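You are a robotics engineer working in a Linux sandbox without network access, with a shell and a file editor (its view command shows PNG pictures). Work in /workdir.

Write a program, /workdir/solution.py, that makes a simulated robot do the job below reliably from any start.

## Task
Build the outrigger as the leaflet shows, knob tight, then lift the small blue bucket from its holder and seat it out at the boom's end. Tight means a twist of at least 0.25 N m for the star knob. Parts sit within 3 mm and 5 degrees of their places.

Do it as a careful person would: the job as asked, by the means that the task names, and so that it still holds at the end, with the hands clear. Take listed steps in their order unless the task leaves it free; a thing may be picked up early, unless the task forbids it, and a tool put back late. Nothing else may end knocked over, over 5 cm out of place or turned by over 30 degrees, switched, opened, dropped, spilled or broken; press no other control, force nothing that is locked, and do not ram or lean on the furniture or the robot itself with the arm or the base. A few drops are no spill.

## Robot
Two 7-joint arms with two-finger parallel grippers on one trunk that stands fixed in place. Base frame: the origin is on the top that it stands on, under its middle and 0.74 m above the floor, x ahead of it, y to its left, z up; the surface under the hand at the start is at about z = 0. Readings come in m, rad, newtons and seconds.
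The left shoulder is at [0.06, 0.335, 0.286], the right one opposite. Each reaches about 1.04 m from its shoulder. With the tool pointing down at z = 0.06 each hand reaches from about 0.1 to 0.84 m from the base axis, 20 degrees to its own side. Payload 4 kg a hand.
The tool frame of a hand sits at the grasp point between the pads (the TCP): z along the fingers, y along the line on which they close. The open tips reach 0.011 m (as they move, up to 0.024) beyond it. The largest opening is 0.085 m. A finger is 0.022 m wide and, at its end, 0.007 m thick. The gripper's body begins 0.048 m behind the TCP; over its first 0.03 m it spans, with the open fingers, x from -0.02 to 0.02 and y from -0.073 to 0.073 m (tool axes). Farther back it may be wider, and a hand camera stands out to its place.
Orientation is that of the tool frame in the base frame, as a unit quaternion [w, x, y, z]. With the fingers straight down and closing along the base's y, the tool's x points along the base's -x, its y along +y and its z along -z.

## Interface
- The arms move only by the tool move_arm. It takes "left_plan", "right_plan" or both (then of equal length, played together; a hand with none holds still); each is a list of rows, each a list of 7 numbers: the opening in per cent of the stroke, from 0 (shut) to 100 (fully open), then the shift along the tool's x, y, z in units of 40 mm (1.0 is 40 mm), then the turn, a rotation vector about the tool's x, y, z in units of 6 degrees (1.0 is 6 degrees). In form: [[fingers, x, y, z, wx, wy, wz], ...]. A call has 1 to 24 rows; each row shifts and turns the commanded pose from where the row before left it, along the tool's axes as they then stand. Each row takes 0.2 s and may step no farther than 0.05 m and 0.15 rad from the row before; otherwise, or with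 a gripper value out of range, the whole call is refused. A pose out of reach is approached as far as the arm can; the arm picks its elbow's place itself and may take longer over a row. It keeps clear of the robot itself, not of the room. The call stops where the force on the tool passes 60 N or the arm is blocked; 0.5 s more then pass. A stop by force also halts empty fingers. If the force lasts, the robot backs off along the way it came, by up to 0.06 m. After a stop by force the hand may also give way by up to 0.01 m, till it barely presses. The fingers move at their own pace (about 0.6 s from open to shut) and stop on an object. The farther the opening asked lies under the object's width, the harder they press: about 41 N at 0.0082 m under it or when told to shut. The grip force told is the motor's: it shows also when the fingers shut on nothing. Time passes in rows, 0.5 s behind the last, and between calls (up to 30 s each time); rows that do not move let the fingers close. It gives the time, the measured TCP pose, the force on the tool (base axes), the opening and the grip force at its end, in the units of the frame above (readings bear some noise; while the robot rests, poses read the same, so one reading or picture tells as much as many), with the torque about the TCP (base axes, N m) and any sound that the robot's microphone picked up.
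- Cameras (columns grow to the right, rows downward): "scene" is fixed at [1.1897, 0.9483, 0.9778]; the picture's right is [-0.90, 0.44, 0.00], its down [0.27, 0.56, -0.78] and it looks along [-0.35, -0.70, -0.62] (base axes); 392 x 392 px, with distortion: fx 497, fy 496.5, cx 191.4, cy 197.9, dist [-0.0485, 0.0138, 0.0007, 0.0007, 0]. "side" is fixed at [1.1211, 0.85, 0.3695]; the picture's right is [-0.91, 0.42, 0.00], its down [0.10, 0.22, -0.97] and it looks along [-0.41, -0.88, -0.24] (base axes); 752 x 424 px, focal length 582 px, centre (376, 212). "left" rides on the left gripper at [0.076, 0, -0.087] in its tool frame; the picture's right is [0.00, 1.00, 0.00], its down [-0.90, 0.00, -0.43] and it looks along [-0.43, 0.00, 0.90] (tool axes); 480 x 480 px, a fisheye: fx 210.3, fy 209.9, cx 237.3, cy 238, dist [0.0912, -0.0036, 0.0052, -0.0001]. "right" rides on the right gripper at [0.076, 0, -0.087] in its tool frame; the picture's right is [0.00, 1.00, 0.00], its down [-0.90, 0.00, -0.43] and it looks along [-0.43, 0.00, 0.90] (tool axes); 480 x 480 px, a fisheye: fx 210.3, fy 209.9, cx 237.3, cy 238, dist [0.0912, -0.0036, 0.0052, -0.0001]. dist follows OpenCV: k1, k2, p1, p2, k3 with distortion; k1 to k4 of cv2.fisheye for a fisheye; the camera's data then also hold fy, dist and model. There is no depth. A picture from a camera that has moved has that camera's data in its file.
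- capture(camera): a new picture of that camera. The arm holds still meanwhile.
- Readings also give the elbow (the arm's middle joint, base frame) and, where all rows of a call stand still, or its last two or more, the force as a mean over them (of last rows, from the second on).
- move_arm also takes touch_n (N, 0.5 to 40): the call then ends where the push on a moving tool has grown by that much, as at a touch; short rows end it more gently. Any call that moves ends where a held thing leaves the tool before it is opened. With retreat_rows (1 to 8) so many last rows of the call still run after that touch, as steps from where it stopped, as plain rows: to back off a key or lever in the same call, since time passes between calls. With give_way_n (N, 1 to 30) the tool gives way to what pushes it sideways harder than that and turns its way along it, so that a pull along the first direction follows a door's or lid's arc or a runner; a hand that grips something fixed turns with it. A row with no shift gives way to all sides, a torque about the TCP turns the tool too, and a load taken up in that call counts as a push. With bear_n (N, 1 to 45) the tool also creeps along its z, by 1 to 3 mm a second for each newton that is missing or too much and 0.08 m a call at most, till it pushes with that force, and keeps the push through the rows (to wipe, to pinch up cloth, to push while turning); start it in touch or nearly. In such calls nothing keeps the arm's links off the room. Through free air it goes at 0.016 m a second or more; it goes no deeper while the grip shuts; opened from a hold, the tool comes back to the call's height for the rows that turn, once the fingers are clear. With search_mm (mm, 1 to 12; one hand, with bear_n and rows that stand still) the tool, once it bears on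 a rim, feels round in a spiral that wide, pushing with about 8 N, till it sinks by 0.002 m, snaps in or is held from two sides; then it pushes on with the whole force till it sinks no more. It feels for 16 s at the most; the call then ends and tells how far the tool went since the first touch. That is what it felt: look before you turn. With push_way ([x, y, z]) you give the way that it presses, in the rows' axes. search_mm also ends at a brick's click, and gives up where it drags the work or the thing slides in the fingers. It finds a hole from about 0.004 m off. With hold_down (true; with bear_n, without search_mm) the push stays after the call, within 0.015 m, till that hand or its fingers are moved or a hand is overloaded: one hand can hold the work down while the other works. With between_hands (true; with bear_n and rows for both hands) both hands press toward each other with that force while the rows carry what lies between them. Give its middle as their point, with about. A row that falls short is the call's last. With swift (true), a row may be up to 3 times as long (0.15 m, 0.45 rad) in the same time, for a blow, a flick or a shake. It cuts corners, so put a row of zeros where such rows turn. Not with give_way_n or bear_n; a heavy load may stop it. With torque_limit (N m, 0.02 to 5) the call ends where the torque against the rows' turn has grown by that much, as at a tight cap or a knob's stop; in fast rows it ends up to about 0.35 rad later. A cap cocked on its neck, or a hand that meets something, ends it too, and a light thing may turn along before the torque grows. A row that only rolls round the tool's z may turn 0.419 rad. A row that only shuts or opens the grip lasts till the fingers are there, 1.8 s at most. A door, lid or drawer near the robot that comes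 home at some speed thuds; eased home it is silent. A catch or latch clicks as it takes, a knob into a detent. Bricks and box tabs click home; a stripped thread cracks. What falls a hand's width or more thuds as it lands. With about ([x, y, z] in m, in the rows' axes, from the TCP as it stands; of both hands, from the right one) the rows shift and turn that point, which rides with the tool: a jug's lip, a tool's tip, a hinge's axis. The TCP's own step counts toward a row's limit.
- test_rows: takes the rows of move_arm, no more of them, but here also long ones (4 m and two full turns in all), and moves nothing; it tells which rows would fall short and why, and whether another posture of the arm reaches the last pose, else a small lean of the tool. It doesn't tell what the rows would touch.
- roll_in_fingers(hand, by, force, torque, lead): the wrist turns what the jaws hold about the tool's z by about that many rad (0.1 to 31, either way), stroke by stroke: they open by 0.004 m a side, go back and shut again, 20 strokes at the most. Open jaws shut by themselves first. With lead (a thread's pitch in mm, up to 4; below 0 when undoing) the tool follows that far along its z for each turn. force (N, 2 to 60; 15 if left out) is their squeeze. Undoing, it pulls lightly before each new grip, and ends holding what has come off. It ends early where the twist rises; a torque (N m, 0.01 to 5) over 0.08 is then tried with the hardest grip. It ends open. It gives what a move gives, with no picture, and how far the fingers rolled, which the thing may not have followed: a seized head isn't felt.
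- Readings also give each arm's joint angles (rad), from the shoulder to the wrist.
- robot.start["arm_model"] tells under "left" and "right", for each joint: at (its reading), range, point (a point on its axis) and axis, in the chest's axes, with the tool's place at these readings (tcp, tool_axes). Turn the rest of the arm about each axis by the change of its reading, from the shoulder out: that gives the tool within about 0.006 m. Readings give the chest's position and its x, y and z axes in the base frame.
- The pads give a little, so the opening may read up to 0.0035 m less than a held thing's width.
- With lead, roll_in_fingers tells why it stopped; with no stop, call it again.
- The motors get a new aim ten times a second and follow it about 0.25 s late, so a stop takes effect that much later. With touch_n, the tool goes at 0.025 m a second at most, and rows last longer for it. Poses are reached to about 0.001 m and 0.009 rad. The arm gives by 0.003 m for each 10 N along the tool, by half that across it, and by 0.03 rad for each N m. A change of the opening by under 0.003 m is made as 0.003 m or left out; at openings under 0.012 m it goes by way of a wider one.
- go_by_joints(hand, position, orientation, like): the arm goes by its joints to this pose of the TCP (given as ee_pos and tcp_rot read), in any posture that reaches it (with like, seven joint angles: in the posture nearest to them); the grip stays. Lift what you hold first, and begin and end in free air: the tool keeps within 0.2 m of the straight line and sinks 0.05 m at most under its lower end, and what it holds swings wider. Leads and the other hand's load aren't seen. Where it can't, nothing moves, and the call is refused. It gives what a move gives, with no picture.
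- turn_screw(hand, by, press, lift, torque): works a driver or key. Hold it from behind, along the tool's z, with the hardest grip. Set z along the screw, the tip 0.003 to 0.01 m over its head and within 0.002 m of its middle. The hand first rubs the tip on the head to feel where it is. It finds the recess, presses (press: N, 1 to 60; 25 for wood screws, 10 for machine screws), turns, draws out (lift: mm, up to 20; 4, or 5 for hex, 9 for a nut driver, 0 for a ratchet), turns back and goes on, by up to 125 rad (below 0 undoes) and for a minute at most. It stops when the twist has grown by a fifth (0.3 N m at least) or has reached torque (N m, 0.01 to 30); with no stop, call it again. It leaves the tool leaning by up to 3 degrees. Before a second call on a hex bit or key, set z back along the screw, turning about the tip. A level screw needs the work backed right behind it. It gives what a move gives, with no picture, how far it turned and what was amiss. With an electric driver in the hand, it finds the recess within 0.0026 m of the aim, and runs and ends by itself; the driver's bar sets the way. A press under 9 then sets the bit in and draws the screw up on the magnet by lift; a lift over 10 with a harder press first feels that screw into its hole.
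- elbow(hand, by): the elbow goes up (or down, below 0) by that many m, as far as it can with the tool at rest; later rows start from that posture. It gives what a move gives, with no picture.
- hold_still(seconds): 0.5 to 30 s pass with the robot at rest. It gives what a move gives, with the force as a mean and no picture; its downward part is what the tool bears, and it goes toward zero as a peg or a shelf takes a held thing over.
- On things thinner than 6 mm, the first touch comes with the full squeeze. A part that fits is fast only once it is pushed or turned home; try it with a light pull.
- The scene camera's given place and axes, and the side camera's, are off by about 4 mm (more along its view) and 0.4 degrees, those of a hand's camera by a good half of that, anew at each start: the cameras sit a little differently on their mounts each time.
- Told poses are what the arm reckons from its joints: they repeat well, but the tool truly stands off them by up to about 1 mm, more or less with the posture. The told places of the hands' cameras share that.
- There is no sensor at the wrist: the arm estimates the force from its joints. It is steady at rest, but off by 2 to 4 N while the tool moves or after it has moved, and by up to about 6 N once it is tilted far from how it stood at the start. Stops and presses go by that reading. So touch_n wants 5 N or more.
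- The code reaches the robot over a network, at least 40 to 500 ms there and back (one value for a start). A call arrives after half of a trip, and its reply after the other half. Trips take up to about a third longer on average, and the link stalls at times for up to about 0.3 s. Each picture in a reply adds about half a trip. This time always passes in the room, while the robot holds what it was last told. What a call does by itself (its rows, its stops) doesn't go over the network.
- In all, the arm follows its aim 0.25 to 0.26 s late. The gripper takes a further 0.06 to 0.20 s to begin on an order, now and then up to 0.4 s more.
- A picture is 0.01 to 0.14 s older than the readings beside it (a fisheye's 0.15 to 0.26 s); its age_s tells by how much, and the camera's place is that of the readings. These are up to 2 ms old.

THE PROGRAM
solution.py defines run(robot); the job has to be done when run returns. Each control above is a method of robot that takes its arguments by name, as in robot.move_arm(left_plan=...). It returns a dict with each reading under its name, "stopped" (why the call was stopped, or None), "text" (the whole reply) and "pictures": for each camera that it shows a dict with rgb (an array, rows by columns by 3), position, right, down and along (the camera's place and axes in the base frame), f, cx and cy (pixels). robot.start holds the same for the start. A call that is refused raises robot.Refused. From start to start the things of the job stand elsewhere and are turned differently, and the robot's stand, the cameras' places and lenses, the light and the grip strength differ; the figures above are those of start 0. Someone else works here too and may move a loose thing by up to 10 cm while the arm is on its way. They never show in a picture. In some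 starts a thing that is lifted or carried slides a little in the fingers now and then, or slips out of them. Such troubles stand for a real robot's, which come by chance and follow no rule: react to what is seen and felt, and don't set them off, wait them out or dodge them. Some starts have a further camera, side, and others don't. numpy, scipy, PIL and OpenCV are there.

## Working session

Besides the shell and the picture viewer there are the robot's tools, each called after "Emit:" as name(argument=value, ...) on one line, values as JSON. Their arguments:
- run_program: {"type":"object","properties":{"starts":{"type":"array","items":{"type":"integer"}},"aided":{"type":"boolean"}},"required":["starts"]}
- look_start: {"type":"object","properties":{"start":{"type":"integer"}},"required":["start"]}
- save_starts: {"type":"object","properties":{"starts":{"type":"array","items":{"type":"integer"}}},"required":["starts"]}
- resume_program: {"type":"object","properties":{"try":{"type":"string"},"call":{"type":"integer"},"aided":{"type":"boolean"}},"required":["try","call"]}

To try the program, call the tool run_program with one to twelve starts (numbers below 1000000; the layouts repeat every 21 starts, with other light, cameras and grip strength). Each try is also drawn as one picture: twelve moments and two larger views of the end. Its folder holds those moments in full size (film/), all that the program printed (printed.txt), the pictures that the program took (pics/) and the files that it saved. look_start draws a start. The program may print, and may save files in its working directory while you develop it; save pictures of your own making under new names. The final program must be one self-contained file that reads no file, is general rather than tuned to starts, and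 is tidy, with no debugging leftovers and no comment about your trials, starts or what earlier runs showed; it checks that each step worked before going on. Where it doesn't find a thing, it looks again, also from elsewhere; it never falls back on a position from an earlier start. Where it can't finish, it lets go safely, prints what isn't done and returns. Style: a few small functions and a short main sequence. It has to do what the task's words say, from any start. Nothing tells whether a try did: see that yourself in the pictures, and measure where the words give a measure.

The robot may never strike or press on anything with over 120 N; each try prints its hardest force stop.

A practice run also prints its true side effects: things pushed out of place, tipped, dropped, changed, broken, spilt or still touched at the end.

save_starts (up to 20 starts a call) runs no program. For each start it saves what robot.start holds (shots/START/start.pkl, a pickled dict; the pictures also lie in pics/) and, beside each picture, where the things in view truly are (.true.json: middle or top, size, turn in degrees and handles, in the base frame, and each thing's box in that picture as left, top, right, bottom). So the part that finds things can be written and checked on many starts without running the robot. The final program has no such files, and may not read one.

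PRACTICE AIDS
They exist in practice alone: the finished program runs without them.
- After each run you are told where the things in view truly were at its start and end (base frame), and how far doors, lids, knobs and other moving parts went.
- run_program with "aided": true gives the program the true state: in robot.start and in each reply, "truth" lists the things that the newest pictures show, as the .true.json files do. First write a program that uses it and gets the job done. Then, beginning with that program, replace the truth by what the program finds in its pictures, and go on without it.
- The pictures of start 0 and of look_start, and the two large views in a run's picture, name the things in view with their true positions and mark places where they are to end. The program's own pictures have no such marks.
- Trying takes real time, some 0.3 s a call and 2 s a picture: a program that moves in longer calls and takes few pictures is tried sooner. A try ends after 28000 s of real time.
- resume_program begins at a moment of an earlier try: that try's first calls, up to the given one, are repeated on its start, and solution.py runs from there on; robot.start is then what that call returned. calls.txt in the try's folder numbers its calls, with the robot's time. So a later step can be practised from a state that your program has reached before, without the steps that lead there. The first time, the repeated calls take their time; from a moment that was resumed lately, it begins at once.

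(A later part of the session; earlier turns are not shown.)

View /workdir/runs/046_start3014/film.png

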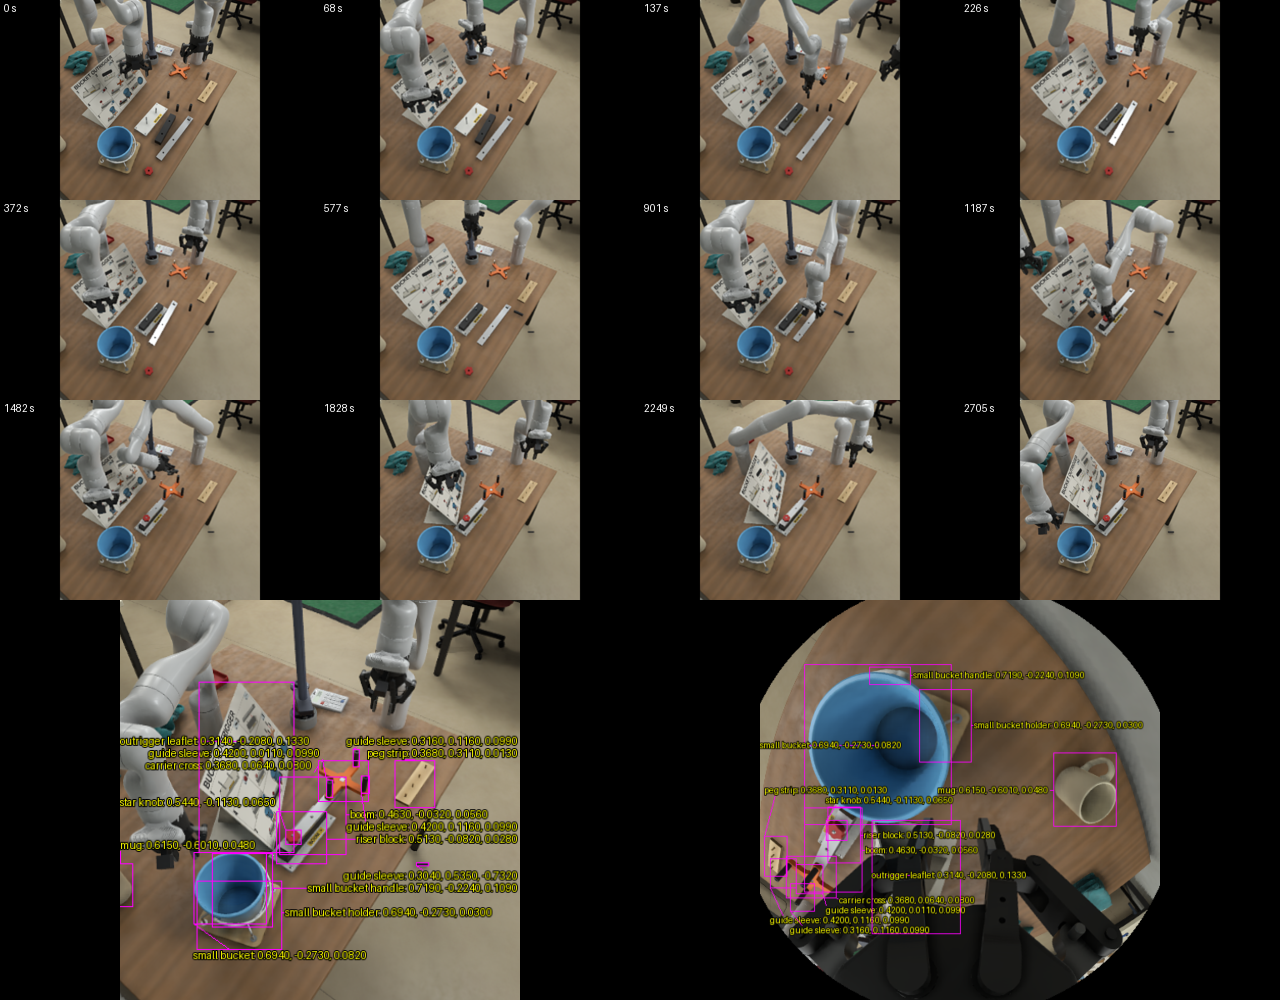

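```bash
cd /workdir; ls; wc -l src/*.py; cat brief.sh; cat all21.sh
```

```text
__pycache__
all21.sh
brief.sh
build.py
cam.py
chaos.py
cmpf.py
dev.py
e1.py
e2.py
e3.py
ed.py
fitlib.py
grip0.npy
grip1.npy
grip2.npy
gripX.npy
gripX2.npy
he0_right.npy
ls_truth.py
mont.py
mounts.pkl
old
p.py
p1.py
p2.py
p3.py
pic.py
pics
plates.pkl
runs
shots
solution.py
src
start0
stub.py
stub_chaos.py
stub_mix.py
stub_off.py
sv.py
t1.py
t10.py
t100.py
t101.py
t102.py
t103.py
t104.py
t105.py
t11.py
t12.py
t13.py
t14.py
t15.py
t16.py
t17.py
t18.py
t19.py
t2.py
t20.py
t21.py
t22.py
t23.py
t24.py
t25.py
t26.py
t27.py
t28.py
t29.py
t3.py
t30.py
t31.py
t32.py
t33.py
t34.py
t35.py
t36.py
t37.py
t38.py
t39.py
t4.py
t40.py
t41.py
t42.py
t43.py
t44.py
t45.py
t46.py
t47.py
t48.py
t49.py
t5.py
t50.py
t51.py
t52.py
t53.py
t54.py
t55.py
t56.py
t6.py
t60.py
t61.py
t62.py
t63.py
t7.py
t70.py
t71.py
t72.py
t73.py
t74.py
t8.py
t80.py
t81.py
t82.py
t83.py
t84.py
t85.py
t86.py
t87.py
t88.py
t89.py
t9.py
t90.py
t91.py
t92.py
t93.py
t94.py
t95.py
t96.py
t97.py
t98.py
t99.py
tm.py
topmap.py
truth.py
v
wrap.py
xarm.py
xlib.py
   81 src/a_geom.py
  176 src/b_shapes.py
  134 src/c_view.py
  229 src/d_find.py
  133 src/e_arm.py
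  244 src/f_plan.py
  185 src/g_bench.py
  355 src/h_job.py
 1537 total
#!/bin/bash
# brief.sh RUN : one block per start
for d in $(ls -d runs/$1_start* | sort -V); do echo "== $d: $(grep -c search_mm $d/log.txt) searches; $(grep -c go_by_joints $d/log.txt) flips; $(grep -c '=== .* DONE' $d/log.txt) parts; $(tail -1 $d/log.txt)"; grep -E "TROUBLE|Error|DROP|^fallen|^hand_over" $d/log.txt | grep -v purpose | sed 's/ views share//; s/\[[0-9.]*s\]//; s/\. / /g; s/\.\]/]/g; s/  */ /g' | cut -c1-130 | head -${2:-12}; done
(python3 t21.py 0 1 2 3 4 5 6 7 8 9 10 > v/o1.txt 2>&1 &  python3 t21.py 11 12 13 14 15 16 17 18 19 20 > v/o2.txt 2>&1; wait); cat v/o1.txt v/o2.txt
```

```bash
cd /workdir; cat src/g_bench.py
```

```text
# ---------------------------------------------------------------- the bench

# Places to look down from, in the plate's frame: a first round, then one from elsewhere and lower.
STATIONS = [[(-0.22, -0.08, 0.32), (0.04, -0.1, 0.32), (0.28, -0.06, 0.32), (0.48, 0.0, 0.32), (0.15, 0.14, 0.32)],
            [(-0.25, 0.15, 0.32), (-0.1, -0.2, 0.2), (0.16, -0.2, 0.2), (0.45, -0.2, 0.2), (0.4, 0.2, 0.32), (0.2, 0.05, 0.24)]]
# Out of bounds, in the plate's frame: the wall behind it, what lies beyond the table's edge, and all that is far off.
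LIMITS = Shape([block(-0.67, 0, 0.3, 3, 0, 1.2), block(0, -1.27, 3, 2, -0.1, 0), block(0, 1.5, 3, 2, -0.1, 0)])
TABLE = polygon([(-0.45, -0.27), (0.7, -0.27), (0.7, 0.5), (-0.45, 0.5)], 0, 0.02)
COUNTS = {"leaflet": 1, "bucket": 1, "strip": 1, "cross": 1, "knob": 1, "boom": 1, "riser": 1, "sleeve": 4}


class Bench:
    """Both arms, and what is known of the things on the table."""

    def __init__(self, robot):
        self.robot, self.things, self.earlier, self.views = robot, [], [], []
        self.arms = [Arm(robot, side) for side in ("left", "right")]
        columns = [post(*arm.shoulder[:2], 0.055, 0, 0.35) for arm in self.arms]
        self.fixtures = [Thing("trunk", np.eye(4), Shape(columns + [post(0, 0, 0.06, 0, 0.14), post(0, 0, 0.025, 0, 1.0)]))]

    def named(self, name, seated=None):
        return [thing for thing in self.things if thing.name == name and seated in (None, thing.seated)]

    def other(self, arm):
        return self.arms[arm is self.arms[0]]

    def obstacles(self, *but, more=()):
        return Obstacles([thing for thing in self.fixtures + self.things if thing not in but] + list(more))

    def cross_to(self, arm, target, lowest=0.0):
        """Takes an arm to a pose, clear of the things; the other arm makes way or is gone round."""
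        idle, mouth = self.other(arm), next((thing.pose[:2, 3] for thing in self.named("bucket") if thing is not arm.load), None)
        path = route(arm, target, self.obstacles(arm.load), lowest, mouth)
        load = apply(arm.held, arm.load.shape.skin[::4]) if arm.load else np.zeros((0, 3))
        swept = np.vstack([np.vstack([arm.bulk(pose), np.insert(apply(pose, load), 3, 0, axis=1)]) for pose in path])
        if idle.load or not make_way(idle, swept, self.obstacles(more=[arm_as_thing(arm)])):
            path = route(arm, target, self.obstacles(arm.load, more=[arm_as_thing(idle)]), lowest, mouth)
        arm.play(path)
        if arm.stopped:
            raise Trouble(arm.stopped.split(";")[0].split(": ")[-1])

    def way_out(self, arm):
        """The level shift that best takes a load out from under the work, so that it can rise; as a rule none."""
        points = apply(raised(arm.tool, 0.006), np.vstack([finger_points(arm.width)[::3], apply(arm.held, surface(arm.load.shape)[0])]))
        things, work = self.obstacles(arm.load), Obstacles([thing for thing in self.things if thing.seated])

        def rubbing(shift):
            level = np.mean([np.sum(things.distances(points + share * shift) < 0.003) for share in np.linspace(0.1, 1, 10)])
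            upward = sum(np.sum(work.distances(points + shift + z * UP) < 0.005) for z in np.arange(0, 0.12, 0.01))
            return (1 + level) * length(shift) + upward / 100

        shifts = np.vstack([0 * UP] + [circle(0, 0, radius, 0, 12) for radius in (0.015, 0.03, 0.05, 0.08, 0.12)])
        return min(shifts, key=rubbing) if rubbing(0 * UP) else 0 * UP

    def travel(self, arm, target, lowest=0.0):
        """Takes an arm to a pose in the posture that the plans count on: facing forward, the elbow high.

        It turns to face forward with its upper arm upright, where that sweeps the least room."""
        if arm.mirrored() and not arm.load:
            with contextlib.suppress(Trouble, self.robot.Refused):
                self.cross_to(arm, arm.pose((arm.posture(arm.aim)[0], 0.33, 0.42, 0, 0, 0)))
                arm.face_forward()
        self.cross_to(arm, target, lowest)
        arm.raise_elbow()

    def look_over(self, point):
        """A picture, if one can be had, with a hand's camera over a point and its tool at that height."""
        obstacles, options = self.obstacles(), []
        for arm, twist, turn, z in itertools.product(self.arms, (0, -60, 60), (0, -15, 15), {point[2], max(point[2], 0.32)}):
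            out = point[:2] - arm.shoulder[:2]
            pose = arm.above(arm.pose((heading(out) + turn, max(length(out) - 0.07, 0.33), z, twist, 0, 0)), 0)
            cost = length((pose @ arm.mount)[:2, 3] - point[:2]) + 0.02 * arm.strain(pose) + (z - point[2]) / 2
            if cost < np.inf and obstacles.clearance(arm, pose, finger_points(STROKE)) > 0.03:
                options.append((cost, arm, pose))
        for _, arm, pose in sorted(options, key=lambda option: option[0])[:6]:
            with contextlib.suppress(Trouble):
                self.travel(arm, pose, pose[2, 3])
                return [arm.look().behind(arm_as_thing(self.other(arm)).hulls())]
        return []

    def look_past(self, arm, part):
        """What a hand's camera sees of a part, past others of its kind and past the work that overhangs it."""
        hulls = [hull for thing in self.things if thing is not part for hull in thing.hulls()
                 if thing.name == part.name or thing.seated and hull[:, 2].min() > part.middle()[2]]
        return arm.look().behind(hulls)

    def look_at(self, thing):
        return self.look_over(np.array([*thing.middle()[:2], np.vstack(thing.hulls())[:, 2].max() + 0.165]))

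    def find_plate(self):
        """Finds the fixed plate, which sets the place of the work and its limits."""
        pictures, hands = self.robot.start["pictures"], [arm.side for arm in self.arms]
        views = [arm.look(pictures[arm.side]) for arm in self.arms] + [View(pictures[key]) for key in pictures if key not in hands]
        for x, y in ((0.45, 0), (0.4, -0.3), (0.4, 0.3), (0.3, -0.5), (0.3, 0.5), (0, 0)):
            share, self.plate = plate_in(views)
            if share > 0.75:
                self.things, self.plate.seated = [self.plate], True
                return self.fixtures.append(Thing("limits", self.plate.pose, LIMITS))
            views += self.look_over(np.array([x, y, 0.32])) if x else []
        raise Trouble("the plate was not found")

    def survey(self):
        """Looks over the table and finds anew all that is loose; looks again from elsewhere for what is missing."""
        self.views, self.earlier = [], list(self.things)
        for stations in STATIONS:
            for station in stations:
                self.views += self.look_over(apply(self.plate.pose, np.array(station)))
            self.sort_out(self.views)
            if all(len(self.named(name)) == count for name, count in COUNTS.items() if name != "strip"):
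                return

    def sort_out(self, views):
        """Finds the loose things in pictures, the large ones first, so that what they hide is left out."""
        self.things = [thing for thing in self.things if thing.seated or thing.name == "holder"]
        built = [hull for thing in self.things if thing.name in WIDTHS for hull in thing.hulls()]
        views = [view.behind(built) for view in views]
        if not built:
            self.plate.refit(views)
        for name, count in COUNTS.items():
            if len(self.named(name)) < count:
                self.find(views, name, count)
            for lost in self.earlier:
                if lost.name == name and name in WIDTHS and len(self.named(name)) < count and not self.stayed(lost, self.things):
                    self.things += self.inspect(lost, self.views)
            if name != "strip":
                views = [view.behind([hull for thing in self.named(name, False) for hull in thing.hulls()]) for view in views]

    @staticmethod
    def stayed(thing, others):
        return any(other.name == thing.name and not other.tumbled and apart(other.pose, thing.pose) < 0.006 for other in others)

    def find(self, views, name, count):
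        """Adds the things of one kind that pictures show. A doubtful one has to pass a closer look.

        A part that has moved may have turned over, which does not show from above."""
        for score, thing in candidates(views, name, apply(self.plate.pose, np.array([0.12, 0, 0])), 0.62, self.things + self.fixtures):
            if score < 0.16 or len(self.named(name)) == count:
                return
            if taken(thing.middle(), self.things + self.fixtures):
                continue
            if name in WIDTHS and name != "sleeve" and len(self.earlier) > 1 and not self.stayed(thing, self.earlier):
                self.things += self.inspect(thing, self.views)
            elif name in ("leaflet", "bucket") or score > 0.5 and not thing.lies() or thing.refit(self.look_at(thing)) > 0.6:
                self.things.append(thing)
                if name == "bucket":
                    turn_to_handle(views + self.look_at(thing), thing, self.earlier)
                if name == "bucket" and thing.pose[2, 3] > 0.007:
                    self.things = [other for other in self.things if other.name != "holder"] + [Thing("holder", raised(thing.pose, -0.014))]

    def bare(self, views, name):
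        """Pictures of the table top alone, less the leaflet and the known things that share a colour with a part."""
        known = self.things + [thing for thing in self.earlier if not self.named(thing.name) and thing.name != name]
        alike = [other for other in LOOKS if other == "leaflet" or set(LOOKS[other][0].split()) & set(LOOKS[name][0].split())]
        hulls = [hull for thing in known if thing.name in alike for hull in thing.hulls()]
        return [view.within(apply(self.plate.pose, TABLE)).behind(hulls) for view in views]

    def inspect(self, thing, views=()):
        """Looks from three sides where a part is guessed to be, or where pictures show it near there; gives it, if so, as a list."""
        if views:
            views = sorted(views, key=lambda view: length(view.pose[:3, 3] - thing.middle()))[:3]
            share, thing = fallen(views, self.bare(views, thing.name), thing)
            if share < 0.4:
                return []
        x, y, z = thing.middle()
        height = max(0.13 + thing.shape.radius / 2, z + 0.12) + 0.1 * (thing.name == "bucket")
        close = [view for turn in turns(3) for view in self.look_over(apply(frame(x, y, height) @ turn, np.array([0.11, 0, 0])))]
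        close = [*close, *views][:3]
        share, thing = fallen(close, self.bare(close, thing.name), thing) if len(close) > 1 else (0, thing)
        if share > 0.55 and thing.name == "bucket":
            turn_to_handle(close, thing, self.earlier)
        return [thing] if share > 0.55 and not taken(thing.middle(), self.named(thing.name)) else []

    def free_spots(self, thing, goal, reserved):
        """(Pose, cost) seats on bare table amid the known things, clear of them and of reserved room; the roomy and near first."""
        outline = cv2.convexHull(np.float32([other.pose[:2, 3] for other in self.things] + [arm.shoulder[:2] for arm in self.arms]))
        obstacles, spots = self.obstacles(thing, more=reserved), []
        foot = np.unique((thing.shape.skin * (100, 100, 0)).round(), axis=0) / 100
        for cell in grid(goal[:3, 3], 0.6)[::7, ::7].reshape(-1, 3):
            if cv2.pointPolygonTest(outline, tuple(cell[:2]), True) > 0.01 and obstacles.distances(cell[None]) > 0.02:
                poses, way = frame(*cell) @ turns(12), length(cell - goal[:3, 3]) + length(cell - thing.middle()) / 2
                rooms = obstacles.distances(apply(poses, foot).reshape(-1, 3)).reshape(12, -1).min(1)
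                bare = evidence(self.views, apply(poses, foot), "table").min(1) > 0
                spots += [(pose, 3 * way + 50 * max(0.04 - room, 0)) for pose, room in zip(poses[bare], rooms[bare]) if room > 0.012]
        spots.sort(key=lambda spot: spot[1])
        return [(pose, cost - spots[0][1]) for pose, cost in spots[:150]]
```

```bash
cd /workdir; cat src/e_arm.py src/f_plan.py
```

```text
# ---------------------------------------------------------------- arms

UPPER, FORE, HAND, REACH, STROKE = 0.421, 0.314, 0.3095, 0.722, 0.085
ROW = np.r_[[0.04] * 3, [np.radians(6)] * 3]


def stepped(waypoints, to_pose, pace=1.0):
    """Poses a row apart that lead through waypoints, starting and ending gently."""
    fine = np.vstack([np.linspace(a, b, 12) for a, b in zip(waypoints, waypoints[1:])])
    steps = difference(to_pose(fine[:-1]), to_pose(fine[1:]))
    way = np.r_[0, np.cumsum(np.maximum(length(steps[:, :3]) / 0.035, length(steps[:, 3:]) / 0.11) / pace + 1e-9)]
    speeds = np.minimum(np.arange(1, np.ceil(way[-1]) + 3), 3)
    marks = np.cumsum(np.minimum(speeds, speeds[::-1]))
    return list(to_pose(np.transpose([np.interp(marks * way[-1] / marks[-1], way, column) for column in fine.T])))


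class Arm:
    """One arm: its readings, the pose that it was last told (aim), and what it holds."""

    def __init__(self, robot, side):
        self.robot, self.side, self.opening, self.load, self.shunned = robot, side, 100, None, []
        model = robot.start["arm_model"][side]
        self.shoulder = np.array([*model["point"][0][:2], robot.start["chest position"][2]])
        self.winding = np.sign(model["axis"][0][2])
        self.mount = camera_mount(robot.start["pictures"][side])
        self.read(robot.start)

    def read(self, reply):
        self.tool = self.aim = frame(*reply[self.side + "_ee_pos"])
        self.tool[:3, :3] = Rotation.from_quat(np.roll(reply[self.side + "_tcp_rot"], -1)).as_matrix()
        self.width, self.elbow, self.joints = (reply[f"{self.side}_{key}"] for key in ("gripper_width", "elbow", "joint angles"))
        self.stopped = reply["stopped"] or ""
        if self.load:
            self.load.pose = self.tool @ self.held

    def play(self, poses, **how):
        """Moves through poses and comes to rest, unless the robot stops on the way."""
        poses = poses + [poses[-1]] * 3
        for part in np.array_split(poses, -(-len(poses) // 24)):
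            rows = [[self.opening, *(difference(a, b) / ROW).tolist()] for a, b in zip([self.aim, *part], part)]
            self.read(self.robot.move_arm(**{self.side + "_plan": rows}, **how))
            miss = difference(self.tool, part[-1])
            if self.stopped or "bear_n" in how:
                return
            if "touch_n" in how or length(miss[:3]) < 0.001 and length(miss[3:]) < 0.0045:
                self.aim = part[-1]
            elif length(miss[:3]) > 0.008 or length(miss[3:]) > 0.03:
                raise Trouble(f"the {self.side} arm fell short")

    def slide(self, target, pace=0.4, **how):
        """Moves straight to a pose."""
        start = self.aim
        self.play(stepped([np.zeros(6), difference(start, target)], lambda step: start @ nudge(step), pace), **how)

    def grip(self, opening):
        self.opening = opening
        self.play([self.aim])

    def posture(self, pose):
        """A pose as the wrist's bearing and distance from the shoulder, the height, and the tool's twist and lean."""
        out = pose[:3, 3] - HAND * pose[:3, 2] - self.shoulder
        angles = Rotation.from_matrix((frame(yaw=-heading(out)) @ pose @ DOWN)[:3, :3]).as_euler("ZYX", degrees=True)
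        return np.array([heading(out), length(out[:2]), pose[2, 3], *angles])

    def posture_now(self):
        posture = self.posture(self.aim)
        posture[3] += 360 * round((self.winding * np.degrees(self.joints[6]) - posture[3]) / 360)
        return posture

    def pose(self, posture):
        bearing, radius, z, twist, pitch, roll = np.transpose(posture)
        pose = frame(*self.shoulder, bearing) @ frame(radius, 0, 0, twist, pitch, roll + 180) @ frame(z=HAND)
        pose[..., 2, 3] = z
        return pose

    def above(self, pose, rise):
        """The pose raised, with the wrist drawn in as far as that needs."""
        posture = self.posture(raised(pose, rise))
        height = self.links(pose)[2][2] + rise - self.shoulder[2]
        posture[1] = min(posture[1], np.sqrt(max((REACH - 0.001) ** 2 - height ** 2, 0)))
        return self.pose(posture)

    def links(self, pose):
        """Shoulder, raised elbow and wrist for a pose of the tool, or for a stack of them."""
        wrist = pose[..., :3, 3] - HAND * pose[..., :3, 2]
        span, way = length(wrist - self.shoulder)[..., None], unit(wrist - self.shoulder)
        along = np.minimum((span ** 2 + UPPER ** 2 - FORE ** 2) / (2 * span), UPPER)
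        rise = np.sqrt(np.maximum(UPPER ** 2 - along ** 2, 0)) * unit(UP - way * way[..., 2:])
        return self.shoulder, self.shoulder + along * way + rise, wrist

    def reaches(self, pose):
        shoulder, elbow, wrist = self.links(pose)
        span, straight = length(wrist - shoulder), np.sum(unit(wrist - elbow) * pose[..., :3, 2], -1)
        return (0.28 < span) & (span < REACH) & (length((wrist - shoulder)[..., :2]) > 0.2) & (straight > -0.35)

    def strain(self, pose):
        """How awkward poses are: stretched, folded, crowded, twisted, leaning, with a straight wrist, or tried in vain."""
        shoulder, elbow, wrist = self.links(pose)
        out, span = wrist - shoulder, length(wrist - shoulder)
        twist, outward = (heading(pose[..., :3, 0]) - heading(out) + 180) % 360 - 180, heading(out) * np.sign(shoulder[1])
        bend = np.sum(np.cross(unit(wrist - elbow), pose[..., :3, 2]) * unit(np.cross(UP, out)), -1)
        crowding = 0.21 - length((wrist - shoulder * (1, -1, 1))[..., :2])
        failures = sum((apart(pose, other) < 0.02) & (np.sum(pose[..., :3, :3] * other[:3, :3], (-1, -2)) > 2.9) for other in self.shunned)
        cost = (40 * np.max([span - 0.69, 0.35 - span, crowding, 0 * span], 0) + (twist / 150) ** 4 + 2 * (1 + pose[..., 2, 2])
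                + 8 * np.maximum(0.3 - bend, 0) + 0.6 * failures)
        possible = self.reaches(pose) & (pose[..., 2, 2] < -0.3) & (abs(twist) <= 150) & (-100 < outward) & (outward < 150)
        return np.where(possible, cost, np.inf)[()]

    def bulk(self, pose):
        """Balls (x, y, z, radius) that fill the arm's links, the hand's body and its camera."""
        shoulder, elbow, wrist = self.links(pose)
        links = np.vstack([np.linspace(shoulder, elbow, 8)[3:], np.linspace(elbow, wrist, 6)[1:]])
        hand = apply(pose, np.array([(0, 0, -z) for z in (0.125, 0.155, 0.185, 0.22, 0.26)] + [(0.072, 0, -0.1)]))
        return np.c_[np.vstack([links, hand]), [0.065] * 10 + [0.044] * 5 + [0.033]]

    def mirrored(self):
        """Whether the arm reaches backward over its shoulder, which leaves its first joint little room."""
        return abs(self.winding * np.degrees(self.joints[0]) - self.posture(self.tool)[0]) > 80

    def face_forward(self):
        bearing, _, _, twist, _, _ = self.winding * np.radians(self.posture_now())
        orientation = np.roll(Rotation.from_matrix(self.tool[:3, :3]).as_quat(), 1)
        self.read(self.robot.go_by_joints(hand=self.side, position=self.tool[:3, 3].tolist(), orientation=orientation.tolist(),
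                                          like=[bearing, 0.4, 0, 1.4, 0, 1.3, twist]))

    def raise_elbow(self):
        if self.elbow[2] < self.links(self.tool)[1][2] - 0.03:
            self.read(self.robot.elbow(hand=self.side, by=0.25))

    def look(self, picture=None):
        """What the hand's camera sees past the gripper."""
        picture = picture or self.robot.capture(camera=self.side)["pictures"][self.side]
        return View(picture, self.tool @ self.mount).behind([apply(self.tool, piece) for piece in gripper_pieces(self.width)])
# ---------------------------------------------------------------- keeping clear

HEIGHTS = (0, 0.08, 0.11, 0.14, 0.17, 0.21, 0.26, 0.29, 0.32, 0.36, 0.41, 0.46)
# A detour: the share of the sweep at which it turns, and the wrist's distance from the shoulder there.
DETOURS = list(itertools.product((0.5, 0.25, 0.75, 0, 1), (None, 0.55, 0.48, 0.62, 0.69, 0.41, 0.33)))
# Ways to travel, the best first: room at the ends, least height, berth round the bucket, pace, detours.
Care = collections.namedtuple("Care", "room floor berth pace detours")
CARES = [Care(0.02, 0.1, 0.11, 1.0, DETOURS[:1]), Care(0.012, 0.1, 0.11, 0.6, DETOURS),
         Care(0.003, 0.045, 0.095, 0.4, DETOURS), Care(0.003, 0.045, 0.0, 0.4, DETOURS)]
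# Where an idle hand may wait: the wrist's distance from the shoulder and the tool's height.
RESTS = [(0.36, 0.34), (0.42, 0.46), (0.55, 0.38)]


class Obstacles:
    def __init__(self, things):
        self.solids = np.vstack([thing.shape.solids for thing in things])
        self.frames = inv(np.array([thing.pose for thing in things for _ in thing.shape.solids]))

    def distances(self, points):
        return gaps(np.swapaxes(apply(self.frames, points), 0, 1), self.solids).min(1)

    def clearance(self, arm, pose, points):
        """The least gap round the arm at this pose, and round points that ride with its tool."""
        balls = arm.bulk(pose)
        return min((self.distances(balls[:, :3]) - balls[:, 3]).min(), self.distances(apply(pose, points)).min())


@functools.cache
def finger_points(width):
    return np.vstack(gripper_pieces(width))


def arm_as_thing(arm):
    balls = np.vstack([arm.bulk(arm.tool), [*arm.tool[:3, 3] - 0.04 * arm.tool[:3, 2], 0.07]])
    return Thing("arm", np.eye(4), Shape([post(x, y, r, z - r, z + r) for x, y, z, r in balls]))


def route(arm, target, obstacles, lowest=0.0, mouth=None):
    """The lowest way up, across and down to a pose that keeps the arm and its load clear of things.

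    The load goes round the bucket's mouth if it can: what fell in there could not be fetched out."""
    points = finger_points(max(arm.width, arm.opening * STROKE / 100))
    load = apply(arm.held, arm.load.shape.skin) if arm.load else np.zeros((0, 3))
    points, ends, start, goal = np.vstack([points, load]), (arm.aim, target), arm.posture_now(), arm.posture(target)
    spare = [max(obstacles.clearance(arm, end, points) - 0.003, -1e-6) for end in ends]

    def passes(pose, care):
        need = min(0.02, *[care.room + length((pose - end)[:2, 3]) / 10 for end in ends])
        return (arm.reaches(pose) and apply(pose, points)[:, 2].min() > care.floor
                and (mouth is None or (length(apply(pose, load)[:, :2] - mouth) > care.berth).all())
                and obstacles.clearance(arm, pose, points) > need)

    for care, height in itertools.product(CARES, HEIGHTS):
        first, last = (arm.posture(arm.above(end, max(0, max(height, lowest) - end[2, 3]))) for end in ends)
        first[3] = start[3]
        if all(obstacles.clearance(arm, pose, points) > min(room, care.room)
               for leg, room in zip(([start, first], [last, goal]), spare) for pose in stepped(leg, arm.pose)):
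            for share, radius in care.detours:
                via = first + share * (last - first)
                via[1] = radius or via[1]
                if all(passes(pose, care) for pose in stepped([first, via, last], arm.pose)[1:]):
                    return stepped([start, first, via, last, goal], arm.pose, min(care.pace, 0.7 if arm.load else 1.0))
    raise Trouble(f"there is no clear way for the {arm.side} arm")


def separation(a, b):
    return (length(a[:, None, :3] - b[:, :3]) - a[:, 3:] - b[:, 3]).min()


def make_way(arm, swept, obstacles):
    """Takes an idle arm out of the space that the other one is about to sweep; tells whether it could."""
    if separation(arm.bulk(arm.tool), swept) > 0.1 and arm.tool[2, 3] > 0.28:
        return True
    bearings = np.sign(arm.shoulder[1]) * np.arange(-75, 136, 15)
    rests = [arm.pose((bearing, radius, z, 0, 0, 0)) for bearing in bearings for radius, z in RESTS]
    rests = [rest for rest in rests if min(separation(arm.bulk(rest), swept), obstacles.clearance(arm, rest, finger_points(STROKE))) > 0.03]
    for rest in sorted(rests, key=lambda pose: apart(pose, arm.tool) / 20 - min(separation(arm.bulk(pose), swept), 0.2))[:10]:
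        with contextlib.suppress(Trouble):
            arm.play(route(arm, rest, obstacles, 0.32))
            return not arm.stopped
    return False


# ---------------------------------------------------------------- choosing a grasp

WIDTHS = {"riser": 0.036, "boom": 0.034, "knob": 0.04, "cross": 0.024, "sleeve": 0.0158, "bucket": 0.0087}
SYMMETRY = {"riser": 2, "boom": 1, "knob": 72, "cross": 4, "sleeve": 36, "bucket": 1}
# How far the line of closing may slope on a flat part (degrees): as a rule, and at need.
ROLLS = {"riser": (9, 17), "boom": (9, 9), "cross": (0, 8), "knob": (0, 4)}
# Where the finger tips go on each part (the camera is on the side of x), and how little that is liked.
HOLDS = {"riser": [(frame(x, 0, 0.007), 15 * abs(x)) for x in (0, -0.025, 0.025, -0.05, 0.05)],
         "boom": [(frame(x, 0, 0.0015, yaw), 50 * abs(x - 0.003) + (yaw == 0) / 2)
                  for x in (0.003, -0.007, 0.013, -0.017, 0.023) for yaw in (180, 0)],
         "knob": [(frame(z=0.004), 0)],
         "cross": [(frame(0.045, 0, 0.003, yaw), (yaw == 0) * 1.5) for yaw in (180, 0)],
         "sleeve": [(frame(z=0.038), 0)],
         "bucket": [(frame(yaw=turn) @ frame(0, 0.07, 0.107, roll=-8.5) @ frame(yaw=yaw), abs(turn) / 150)
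                    for turn in (-60, -40, -20, 0, 20, 40, 60, 160, 180, -160) for yaw in (0, 180)]}
# Where a fallen part can be pinched (the jaws close along y), how wide it is there, and how little that is liked.
PINCHES = {"riser": [(frame(x, 0, 0.016, roll=roll), span, 20 * abs(x))
                     for x in (0, -0.025, 0.025, -0.05, 0.05) for roll, span in ((0, 0.036), (90, 0.032))],
           "boom": [(frame(x, 0, 0.006, roll=roll), span, 20 * abs(x))
                    for x in (0.003, -0.007, 0.013, -0.017, 0.023, -0.032, 0.038) for roll, span in ((0, 0.034), (90, 0.012))],
           "knob": [(turn @ frame(z=0.01), 0.04, 0) for turn in turns(24)[:12]],
           "cross": [(turn @ frame(0.045, 0, 0.007, roll=roll), span, 0) for turn in turns(4) for roll, span in ((0, 0.024), (90, 0.014))],
           "sleeve": [(turn @ frame(z=0.043), 0.0158, 0) for turn in turns(24)[:12]] + [(frame(z=0.029, roll=90), 0.058, 3)],
           "bucket": [(turn @ frame(0, 0.073, 0.118, roll=-8.5), 0.0087, 0) for turn in turns(24) if abs(turn[0, 0]) > 0.3]}
# Where the hands may meet to pass a part.
MEETINGS = np.array([frame(x, y, z, yaw) for x in (0.3, 0.42, 0.54) for y in (-0.3, -0.15, 0, 0.15, 0.3) for z in (0.18, 0.28, 0.38)
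                     for yaw in range(-150, -29, 20)])
# The way of an opened hand from a part: how far it has drawn back, and how far it has then risen.
WAY_BACK = [(0.008, 0), (0.03, 0), (0.05, 0), (0.05, 0.04)]
Grasp = collections.namedtuple("Grasp", "pose cost span wide")
Plan = collections.namedtuple("Plan", "cost arm thing grasp pick place held then", defaults=[None])


def grasp_at(hold, span, lean=0, roll=0, cost=0.0, margin=0.018):
    """The grasp whose lowest finger tip is level with a hold, the tool leaning away from its camera."""
    pose = frame(roll=roll) @ frame(pitch=-lean) @ DOWN @ frame(z=-0.015)
    return Grasp(hold @ raised(pose, -apply(pose, finger_points(span))[:, 2].min()), cost, span, span + margin + 0.016 * (span < 0.01))


def pinches(thing, leans, fine):
    """The ways to take a fallen part by a pair of its sides, with the hand clear of the rest of it."""
    least = min(abs((thing.pose @ place)[2, 1]) for place, _, _ in PINCHES[thing.name])
    rolls = (0, -12, 12) if fine and thing.name in ("riser", "boom") else (0,)
    depths = (0.009, 0.0045, -0.003) if thing.name == "riser" else (0.009, 0.0045)
    for (place, span, cost), side, lean, roll, depth in itertools.product(PINCHES[thing.name], turns(2), leans, rolls, depths):
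        x, y, z = (thing.pose @ place)[2, :3]
        if abs(y) < least + 0.3:
            hold = place @ frame(pitch=np.degrees(np.arctan2(x, z))) @ side @ frame(z=-depth)
            grasp = grasp_at(hold, span, lean, roll, cost + 60 * (0.009 - depth) + abs(roll) / 6, 0.012 if fine and not roll else 0.018)
            free = abs(grasp.pose[:3, 2] @ place[:3, 0]) < 0.8 or thing.name in ("knob", "sleeve")
            if free and (grasp.pose[2, 2] < 0 or thing.name != "bucket"):
                yield grasp


def grasps(thing, fine):
    """The ways to hold a part, in coarse or fine steps, with the tool's pose in the part's frame."""
    span, leans = WIDTHS[thing.name], range(-25, 66, 5) if fine else (0, 10, 20, 30, 40, 50, -15)
    if thing.tumbled:
        return list(pinches(thing, leans, fine))
    if thing.lies():
        across = [grasp_at(inv(LYING) @ frame(x, 0, 0.0012, 180), span, lean, roll, 40 * (0.014 - x) + abs(roll) / 12)
                  for x in (0.014, 0, -0.014) for lean in (leans if fine else (0, 15, 35, 45, 55)) for roll in (0, -12, 12)]
        return across + [grasp_at(inv(LYING) @ frame(0, y, 0.0012, 90), 0.058, lean, cost=2)
                         for y in (0, -0.006, 0.006) for lean in leans if fine]
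    most = ROLLS.get(thing.name, (0, 0))[fine]
    return [grasp_at(hold, span, lean, roll, cost + abs(roll) / 2.5 + abs(lean) / 40)
            for hold, cost in HOLDS[thing.name] for lean in leans for roll in {0, *range(-most, most + 1, 2)}]


def lift_for(thing):
    """How far a part has to go straight up to be free of what it stands on."""
    return 0.06 if thing.pose[2, 3] > 0.009 else 0.02


def strains(arm, poses, rise):
    return np.maximum(arm.strain(poses), arm.strain(raised(poses, rise)))


def best_pose(arm, poses, costs, grasp, obstacles, limit=np.inf):
    """(Cost, pose) for the cheapest of the poses where the opened hand has room to come and go, if one is under the limit."""
    best, points = (limit, None), finger_points(grasp.wide)
    for k in np.argsort(costs):
        if costs[k] >= best[0]:
            break
        if (apply(poses[k], points)[:, 2].min() > 0.001 and (arm.bulk(poses[k]) @ (0, 0, 1, -1)).min() > 0
                and obstacles.clearance(arm, poses[k], points) > 0.0005):
            room = min(obstacles.clearance(arm, raised(backed(poses[k], back), rise), points) for back, rise in WAY_BACK)
            if room > 0.003:
                best = min(best, (costs[k] + 120 * max(0.016 - room, 0), poses[k]), key=lambda option: option[0])
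    return best


def plan_move(arms, thing, seats, entry, obstacles, fine=False):
    """The arm and the grasp that best take a part to one of its (pose, cost) seats, or None."""
    aspects = inv(LYING) @ turns(2) @ LYING if thing.lies() else turns(1 if thing.tumbled else SYMMETRY[thing.name])
    ways, lift, (seats_at, dislikes) = grasps(thing, fine), lift_for(thing), map(np.array, zip(*seats))
    picks, best, least = thing.pose @ aspects @ np.reshape([grasp.pose for grasp in ways], (-1, 1, 4, 4)), None, np.inf
    options = [(costs + grasp.cost, arm, grasp, poses)
               for arm in arms for costs, grasp, poses in zip(strains(arm, picks, lift), ways, picks)]
    for costs, arm, grasp, poses in sorted(options, key=lambda option: option[0].min()):
        if costs.min() >= least - 0.4:
            break
        extras = dislikes + strains(arm, seats_at @ grasp.pose, entry)
        cost, pick = best_pose(arm, poses, costs + extras.min(), grasp, obstacles, least)
        if pick is not None:
            cost, place = best_pose(arm, seats_at @ grasp.pose, cost + extras - extras.min(), grasp, obstacles, least)
        if cost < least:
            best, least = Plan(cost, arm, thing, grasp, pick, place, inv(grasp.pose) if thing.lies() else inv(pick) @ thing.pose), cost
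    return best if best or fine else plan_move(arms, thing, seats, entry, obstacles, True)


# ---------------------------------------------------------------- turning a part over

def hands_apart(give, take):
    """Whether two hands can have hold of one part at once, and each open and draw back."""
    pieces = [np.vstack(pair) for pair in zip(gripper_pieces(give.grasp.span), gripper_pieces(give.grasp.wide))]
    solids = np.array([[*(piece.max(0) + piece.min(0)) / 2, *np.ptp(piece, axis=0) / 2, 0] for piece in pieces])
    points = np.vstack([finger_points(take.grasp.span), finger_points(take.grasp.wide)])
    return all(gaps(apply(frame(z=a) @ give.held @ inv(take.held) @ frame(z=-b), points)[:, None], solids).min() > 0.004
               for a, b in ((0, 0), (0.012, 0), (0, 0.012)))


def meeting(give, take, obstacles):
    """The best pose in the air for a part between two hands that lean alike, or None."""
    left, right = (inv(plan.held)[:3] for plan in sorted((give, take), key=lambda plan: plan.arm.side))
    across, up, axes = unit(left[:, 2] - right[:, 2]), -unit(left[:, 2] + right[:, 2]), np.eye(4)
    axes[:3] = np.c_[across, np.cross(up, across), up, (left + right)[:, 3] / 2]

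    def tools(pose):
        return [(plan.arm, pose @ inv(plan.held) @ frame(z=-back)) for plan in (give, take) for back in (0, 0.11)]

    costs = sum(arm.strain(tool) for arm, tool in tools(MEETINGS @ inv(axes))) + 4 * apart(MEETINGS, take.place)
    for pose in MEETINGS[costs.argsort()[:np.sum(costs < 15)]] @ inv(axes):
        skin = apply(pose, give.thing.shape.skin)
        if (skin[:, 2].min() > 0.11 and obstacles.distances(skin).min() > 0.04
                and all(obstacles.clearance(arm, tool, finger_points(STROKE)) > 0.03 for arm, tool in tools(pose))):
            return pose
    return None


def plan_handover(arms, thing, seats, obstacles):
    """A plan for one hand to hold a fallen part up, and then for the other to stand it on a seat; or None."""
    def feasible(part, places, rise):
        poses, dislikes = map(np.array, zip(*places))
        for arm, grasp in itertools.product(arms, grasps(part, False)):
            if part.tumbled or abs(grasp.pose[2, 1]) < 0.01:
                cost, pose = best_pose(arm, poses @ grasp.pose, dislikes + strains(arm, poses @ grasp.pose, rise), grasp, obstacles)
                if cost < np.inf:
                    yield Plan(cost + grasp.cost / 2, arm, part, grasp, pose, pose, inv(grasp.pose))

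    gives = list(feasible(thing, [(thing.pose, 0)], lift_for(thing)))
    takes = [take._replace(held=take.held @ turn) for take in feasible(Thing(thing.name, np.eye(4)), seats, 0.01)
             for turn in turns(min(SYMMETRY[thing.name], 12))]
    pairs = [(give.cost + take.cost + 5 * (1 - give.held[2, :3] @ take.held[2, :3]), give, take) for give in gives for take in takes
             if give.arm is not take.arm and -0.6 < give.held[2, :3] @ take.held[2, :3] < 0.5]
    ordered = (pair for pair in sorted(pairs, key=lambda pair: pair[0]) if hands_apart(*pair[1:]))
    for _, give, take in itertools.islice(ordered, 60):
        pose = meeting(give, take, obstacles)
        if pose is not None:
            return give._replace(place=pose @ inv(give.held), then=take._replace(pick=pose @ inv(take.held)))
    return None
```

```bash
cd /workdir; wc -l runs/046_start3014/log.txt; grep -nE "^\[? ?1(4[0-9][0-9]|5[0-9][0-9]|6[0-9][0-9])" runs/046_start3014/log.txt | head -3; sed -n 1,6p runs/046_start3014/log.txt | cut -c1-200; cat wrap.py
```

```text
713 runs/046_start3014/log.txt
find_plate [511.6  -82.26  -0.     0.    -0.   134.89] [2.1s]
  #1 t8 move_arm {'right_plan': 17} p[ 559.8 -157.5  320.3] F[-1.   1.8 -0.6] w85.2  
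  #2 t12 move_arm {'right_plan': 16} p[ 655.1 -197.   320.2] F[-0.5  0.7  1.8] w85.2  
  #4 t16 move_arm {'left_plan': 15} p[472.   94.7 330.6] F[-2.1  1.7  0.5] w85.2  
  #5 t20 move_arm {'left_plan': 14} p[494.6  54.6 320.6] F[ 0.1  1.8 -0.1] w85.2  
  #7 t25 move_arm {'left_plan': 20} p[371.7 510.  340.8] F[1.2 2.  1.6] w85.2  
# development wrapper: logs calls and fits
import dev, os, time, pickle, traceback, numpy as np
from dev import *
N=[0]; B=[None]; T0=time.time()
def log(*a):
    with open('log.txt','a') as f: print(*a,file=f)
def rel(T):
    b=B[0]
    return P(inv(b.plate.pose)@T).round(1) if b is not None and hasattr(b,'plate') else P(T).round(1)
class Spy:
    def __init__(s,r): s.r=r; s.start=r.start; s.Refused=r.Refused; s.last=r.start; s.all={}
    def __getattr__(s,k):
        f=getattr(s.r,k)
        def g(**kw):
            N[0]+=1; rep=f(**kw); s.last=rep if 't' in rep else s.last
            side=kw.get('hand') or kw.get('camera') or ('left' if 'left_plan' in kw else 'right')
            short={a:(len(v) if a.endswith('plan') else np.round(v,2).tolist() if isinstance(v,(list,float)) else v) for a,v in kw.items()}
            if side in('left','right') and side+'_ee_pos' in rep and k!='capture':
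                log(f"  #{N[0]} t{rep['t']:.0f} {k} {short} p{np.array(rep[side+'_ee_pos'])*1000} F{np.array(rep[side+'_force'])} w{rep[side+'_gripper_width']*1000:.1f}"+(f" q{np.array(rep[side+'_joint angles']).round(1)}" if k in('go_by_joints','elbow') or rep['stopped'] and 'touch_n' not in kw and 'bear_n' not in kw else ''),(rep['stopped'] or '').replace('the force on the tool changed by as much as was asked','TOUCH').split('; the commanded')[0],[l for l in rep['text'].split('\n') if not l.startswith(('left_','right_','chest','t:','stopped','left joints','right joints'))] or '')
            if 'truth' in rep and rep['truth']:
                s.truth=rep['truth']
                for name in {t['name'] for t in s.truth}:
                    ts=[t for t in s.truth if t['name']==name]
                    if name!='guide sleeve' or len(ts)==4:
                        for j,t in enumerate(ts): s.all[name,j]=t
            return rep
        return g
def trace(owner,name,fmt):
    f=getattr(owner,name)
    def g(*a,**k):
        t=time.time()
        try: r=f(*a,**k)
        except Trouble as e:
            log(f'{name} TROUBLE {e}'); raise
        try: s=fmt(r,*a,**k)
        except Exception as e: s='fmt '+repr(e)
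        if s: log(name,s,f'[{time.time()-t:.1f}s]')
        return r
    setattr(owner,name,g)
_init=Bench.__init__
def init(s,r): B[0]=s; _init(s,r)
Bench.__init__=init
K=[0]; QUIET=[False]; SPY=[None]
TN={'riser':('riser block',.016),'boom':('boom',.0125),'cross':('carrier cross',.024),'bucket':('small bucket',.068),'sleeve':('guide sleeve',.029),'knob':('star knob',.009)}
def terr(thing,axes=None):
    tr=getattr(SPY[0],'truth',None)
    if not tr or thing.name not in TN: return ''
    n,h=TN[thing.name]; c=apply(thing.pose,np.array([0,0,h])); ts=[np.array(t['centre']) for t in tr if t['name']==n]
    if not ts: return ''
    e=c-min(ts,key=lambda t:length(t-c))
    return f' ERR {((e if axes is None else e@axes[:3,:3])*1000).round(1)}'

_refit=Thing.refit
def refit(s,views,*a,**k):
    before=s.pose; share=_refit(s,views,*a,**k)
    if len(views)==1:
        K[0]+=1; log(f'refit[{K[0]}] {s.name} share {share:.2f} moved {mm(difference(before,s.pose)).round(1)} at {rel(s.pose)}'+terr(s,B[0].plate.pose if hasattr(B[0],'plate') else None))
        cv2.imwrite(f'fit{K[0]:02d}_{s.name}.jpg',draw(views[0],[(s.shape,s.pose)],2))
        pickle.dump((views[0].picture,views[0].pose,views[0].clear>0,s.name,before,s.pose),open(f'fit{K[0]:02d}.pkl','wb'))
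    return share
Thing.refit=refit
_mh=dev.measure_hold
def mh(bench,arm):
    before=arm.held; v=_mh(bench,arm); K[0]+=1
    log(f'hold[{K[0]}] {arm.load.name} moved {mm(difference(before,arm.held)).round(1)} w {arm.width*1000:.1f}'+terr(arm.load,B[0].plate.pose))
    cv2.imwrite(f'fit{K[0]:02d}_hold_{arm.load.name}.jpg',draw(v,[(arm.load.shape,arm.load.pose)],2))
    pickle.dump((v.picture,v.pose,arm.tool,arm.width,arm.load.name,before,arm.held),open(f'hold{K[0]:02d}.pkl','wb'))
    return v
dev.measure_hold=mh
trace(Bench,'find_plate',lambda r,b:str(P(b.plate.pose)))
trace(Bench,'survey',lambda r,b,*a:f'{len(b.views)} views; plate {P(b.plate.pose)}; '+'; '.join(f'{t.name}{"*"*int(t.seated)} {rel(t.pose)[[0,1,2,5]].round().astype(int).tolist()}{"L"*int(t.lies())}{"T"*int(t.tumbled)}' for t in b.things))
_so=Bench.sort_out; SN=[0]
def so(b,views):
    SN[0]+=1; pickle.dump((b.plate.pose,[(t.name,t.pose,t.seated) for t in b.things],[(v.picture,v.pose,v.clear>0) for v in views]),open(f'survey{SN[0]:02d}.pkl','wb'))
    return _so(b,views)
Bench.sort_out=so
def planfmt(p,*a,**k):
    return 'none' if not p else f'{p.thing.name} {p.arm.side} cost {p.cost:.1f} pick {p.arm.posture(p.pick)} place {p.arm.posture(p.place)}'
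trace(dev,'plan_step',planfmt)
trace(dev,'set_aside',lambda r,b,t,*a:f'{t.name} {r}')
trace(dev,'fit_part',lambda r,b,s:f'=== {s.name} DONE {rel(r.pose)}')
trace(dev,'settle',lambda r,*a:f'{r and r.side}')
trace(dev,'tighten',lambda r,*a:'=== DONE')
_fallen=dev.fallen
def desc(t): T=t.pose; return f"{rel(frame(*t.middle()))[:3].round()} tilt {np.degrees(np.arccos(T[2,2].clip(-1,1))):.0f} slopes {np.degrees(np.arcsin(T[2,:2].clip(-1,1))).round()} {'T' if t.tumbled else 'up'}"
def fallen(views,bare,guess):
    name,centre,known=guess.name,guess.pose,B[0].things+[t for t in B[0].earlier if not B[0].named(t.name) and t.name!=guess.name]
    share,t=_fallen(views,bare,guess); K[0]+=1
    tr=[x for x in getattr(SPY[0],'all',{}).values() if x['name']==TN[name][0]]; tr=sorted(tr,key=lambda x:length(x['centre']-t.middle()))[:1]
    log(f'fallen[{K[0]}] {name} {len(views)} views share {share:.2f} {desc(t)}'+(f" TRUE tilt {tr[0].get('tilt',0)} err {((apply(t.pose,np.array([0,0,TN[name][1]]))-tr[0]['centre'])*1000).round()}" if tr else ''))
    cv2.imwrite(f'fit{K[0]:02d}_fallen_{name}.jpg',np.hstack([draw(v,[(t.shape,t.pose)],1) for v in views]))
    pickle.dump(([(v.picture,v.pose,v.clear>0) for v in views],name,centre,[(k.name,k.pose) for k in known],t.pose,tr),open(f'fallen{K[0]:02d}.pkl','wb'))
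    return share,t
dev.fallen=fallen
trace(dev,'hand_over',lambda r,b,g,t:f'=== {g.thing.name} {g.arm.posture(g.place)} {t.arm.posture(t.pick)}')
trace(dev,'plan_handover',lambda p,*a:planfmt(p) if not p else planfmt(p)+' THEN '+planfmt(p.then))
def go(robot,fn=None):
    spy=SPY[0]=Spy(robot)
    try: (fn or dev.run)(spy)
    except Exception: log(traceback.format_exc()); print(traceback.format_exc()[-600:])
    log(f'END calls {N[0]} t {spy.last["t"]:.0f} wall {time.time()-T0:.0f}')
trace(dev,'rake_in',lambda r,b,t:f'{t.name} {r}')
_wo=Bench.way_out
def wo(b,arm):
    r=_wo(b,arm)
    if r.any(): log('WAYOUT',arm.load.name,(r*1000).round())
    return r
Bench.way_out=wo
```

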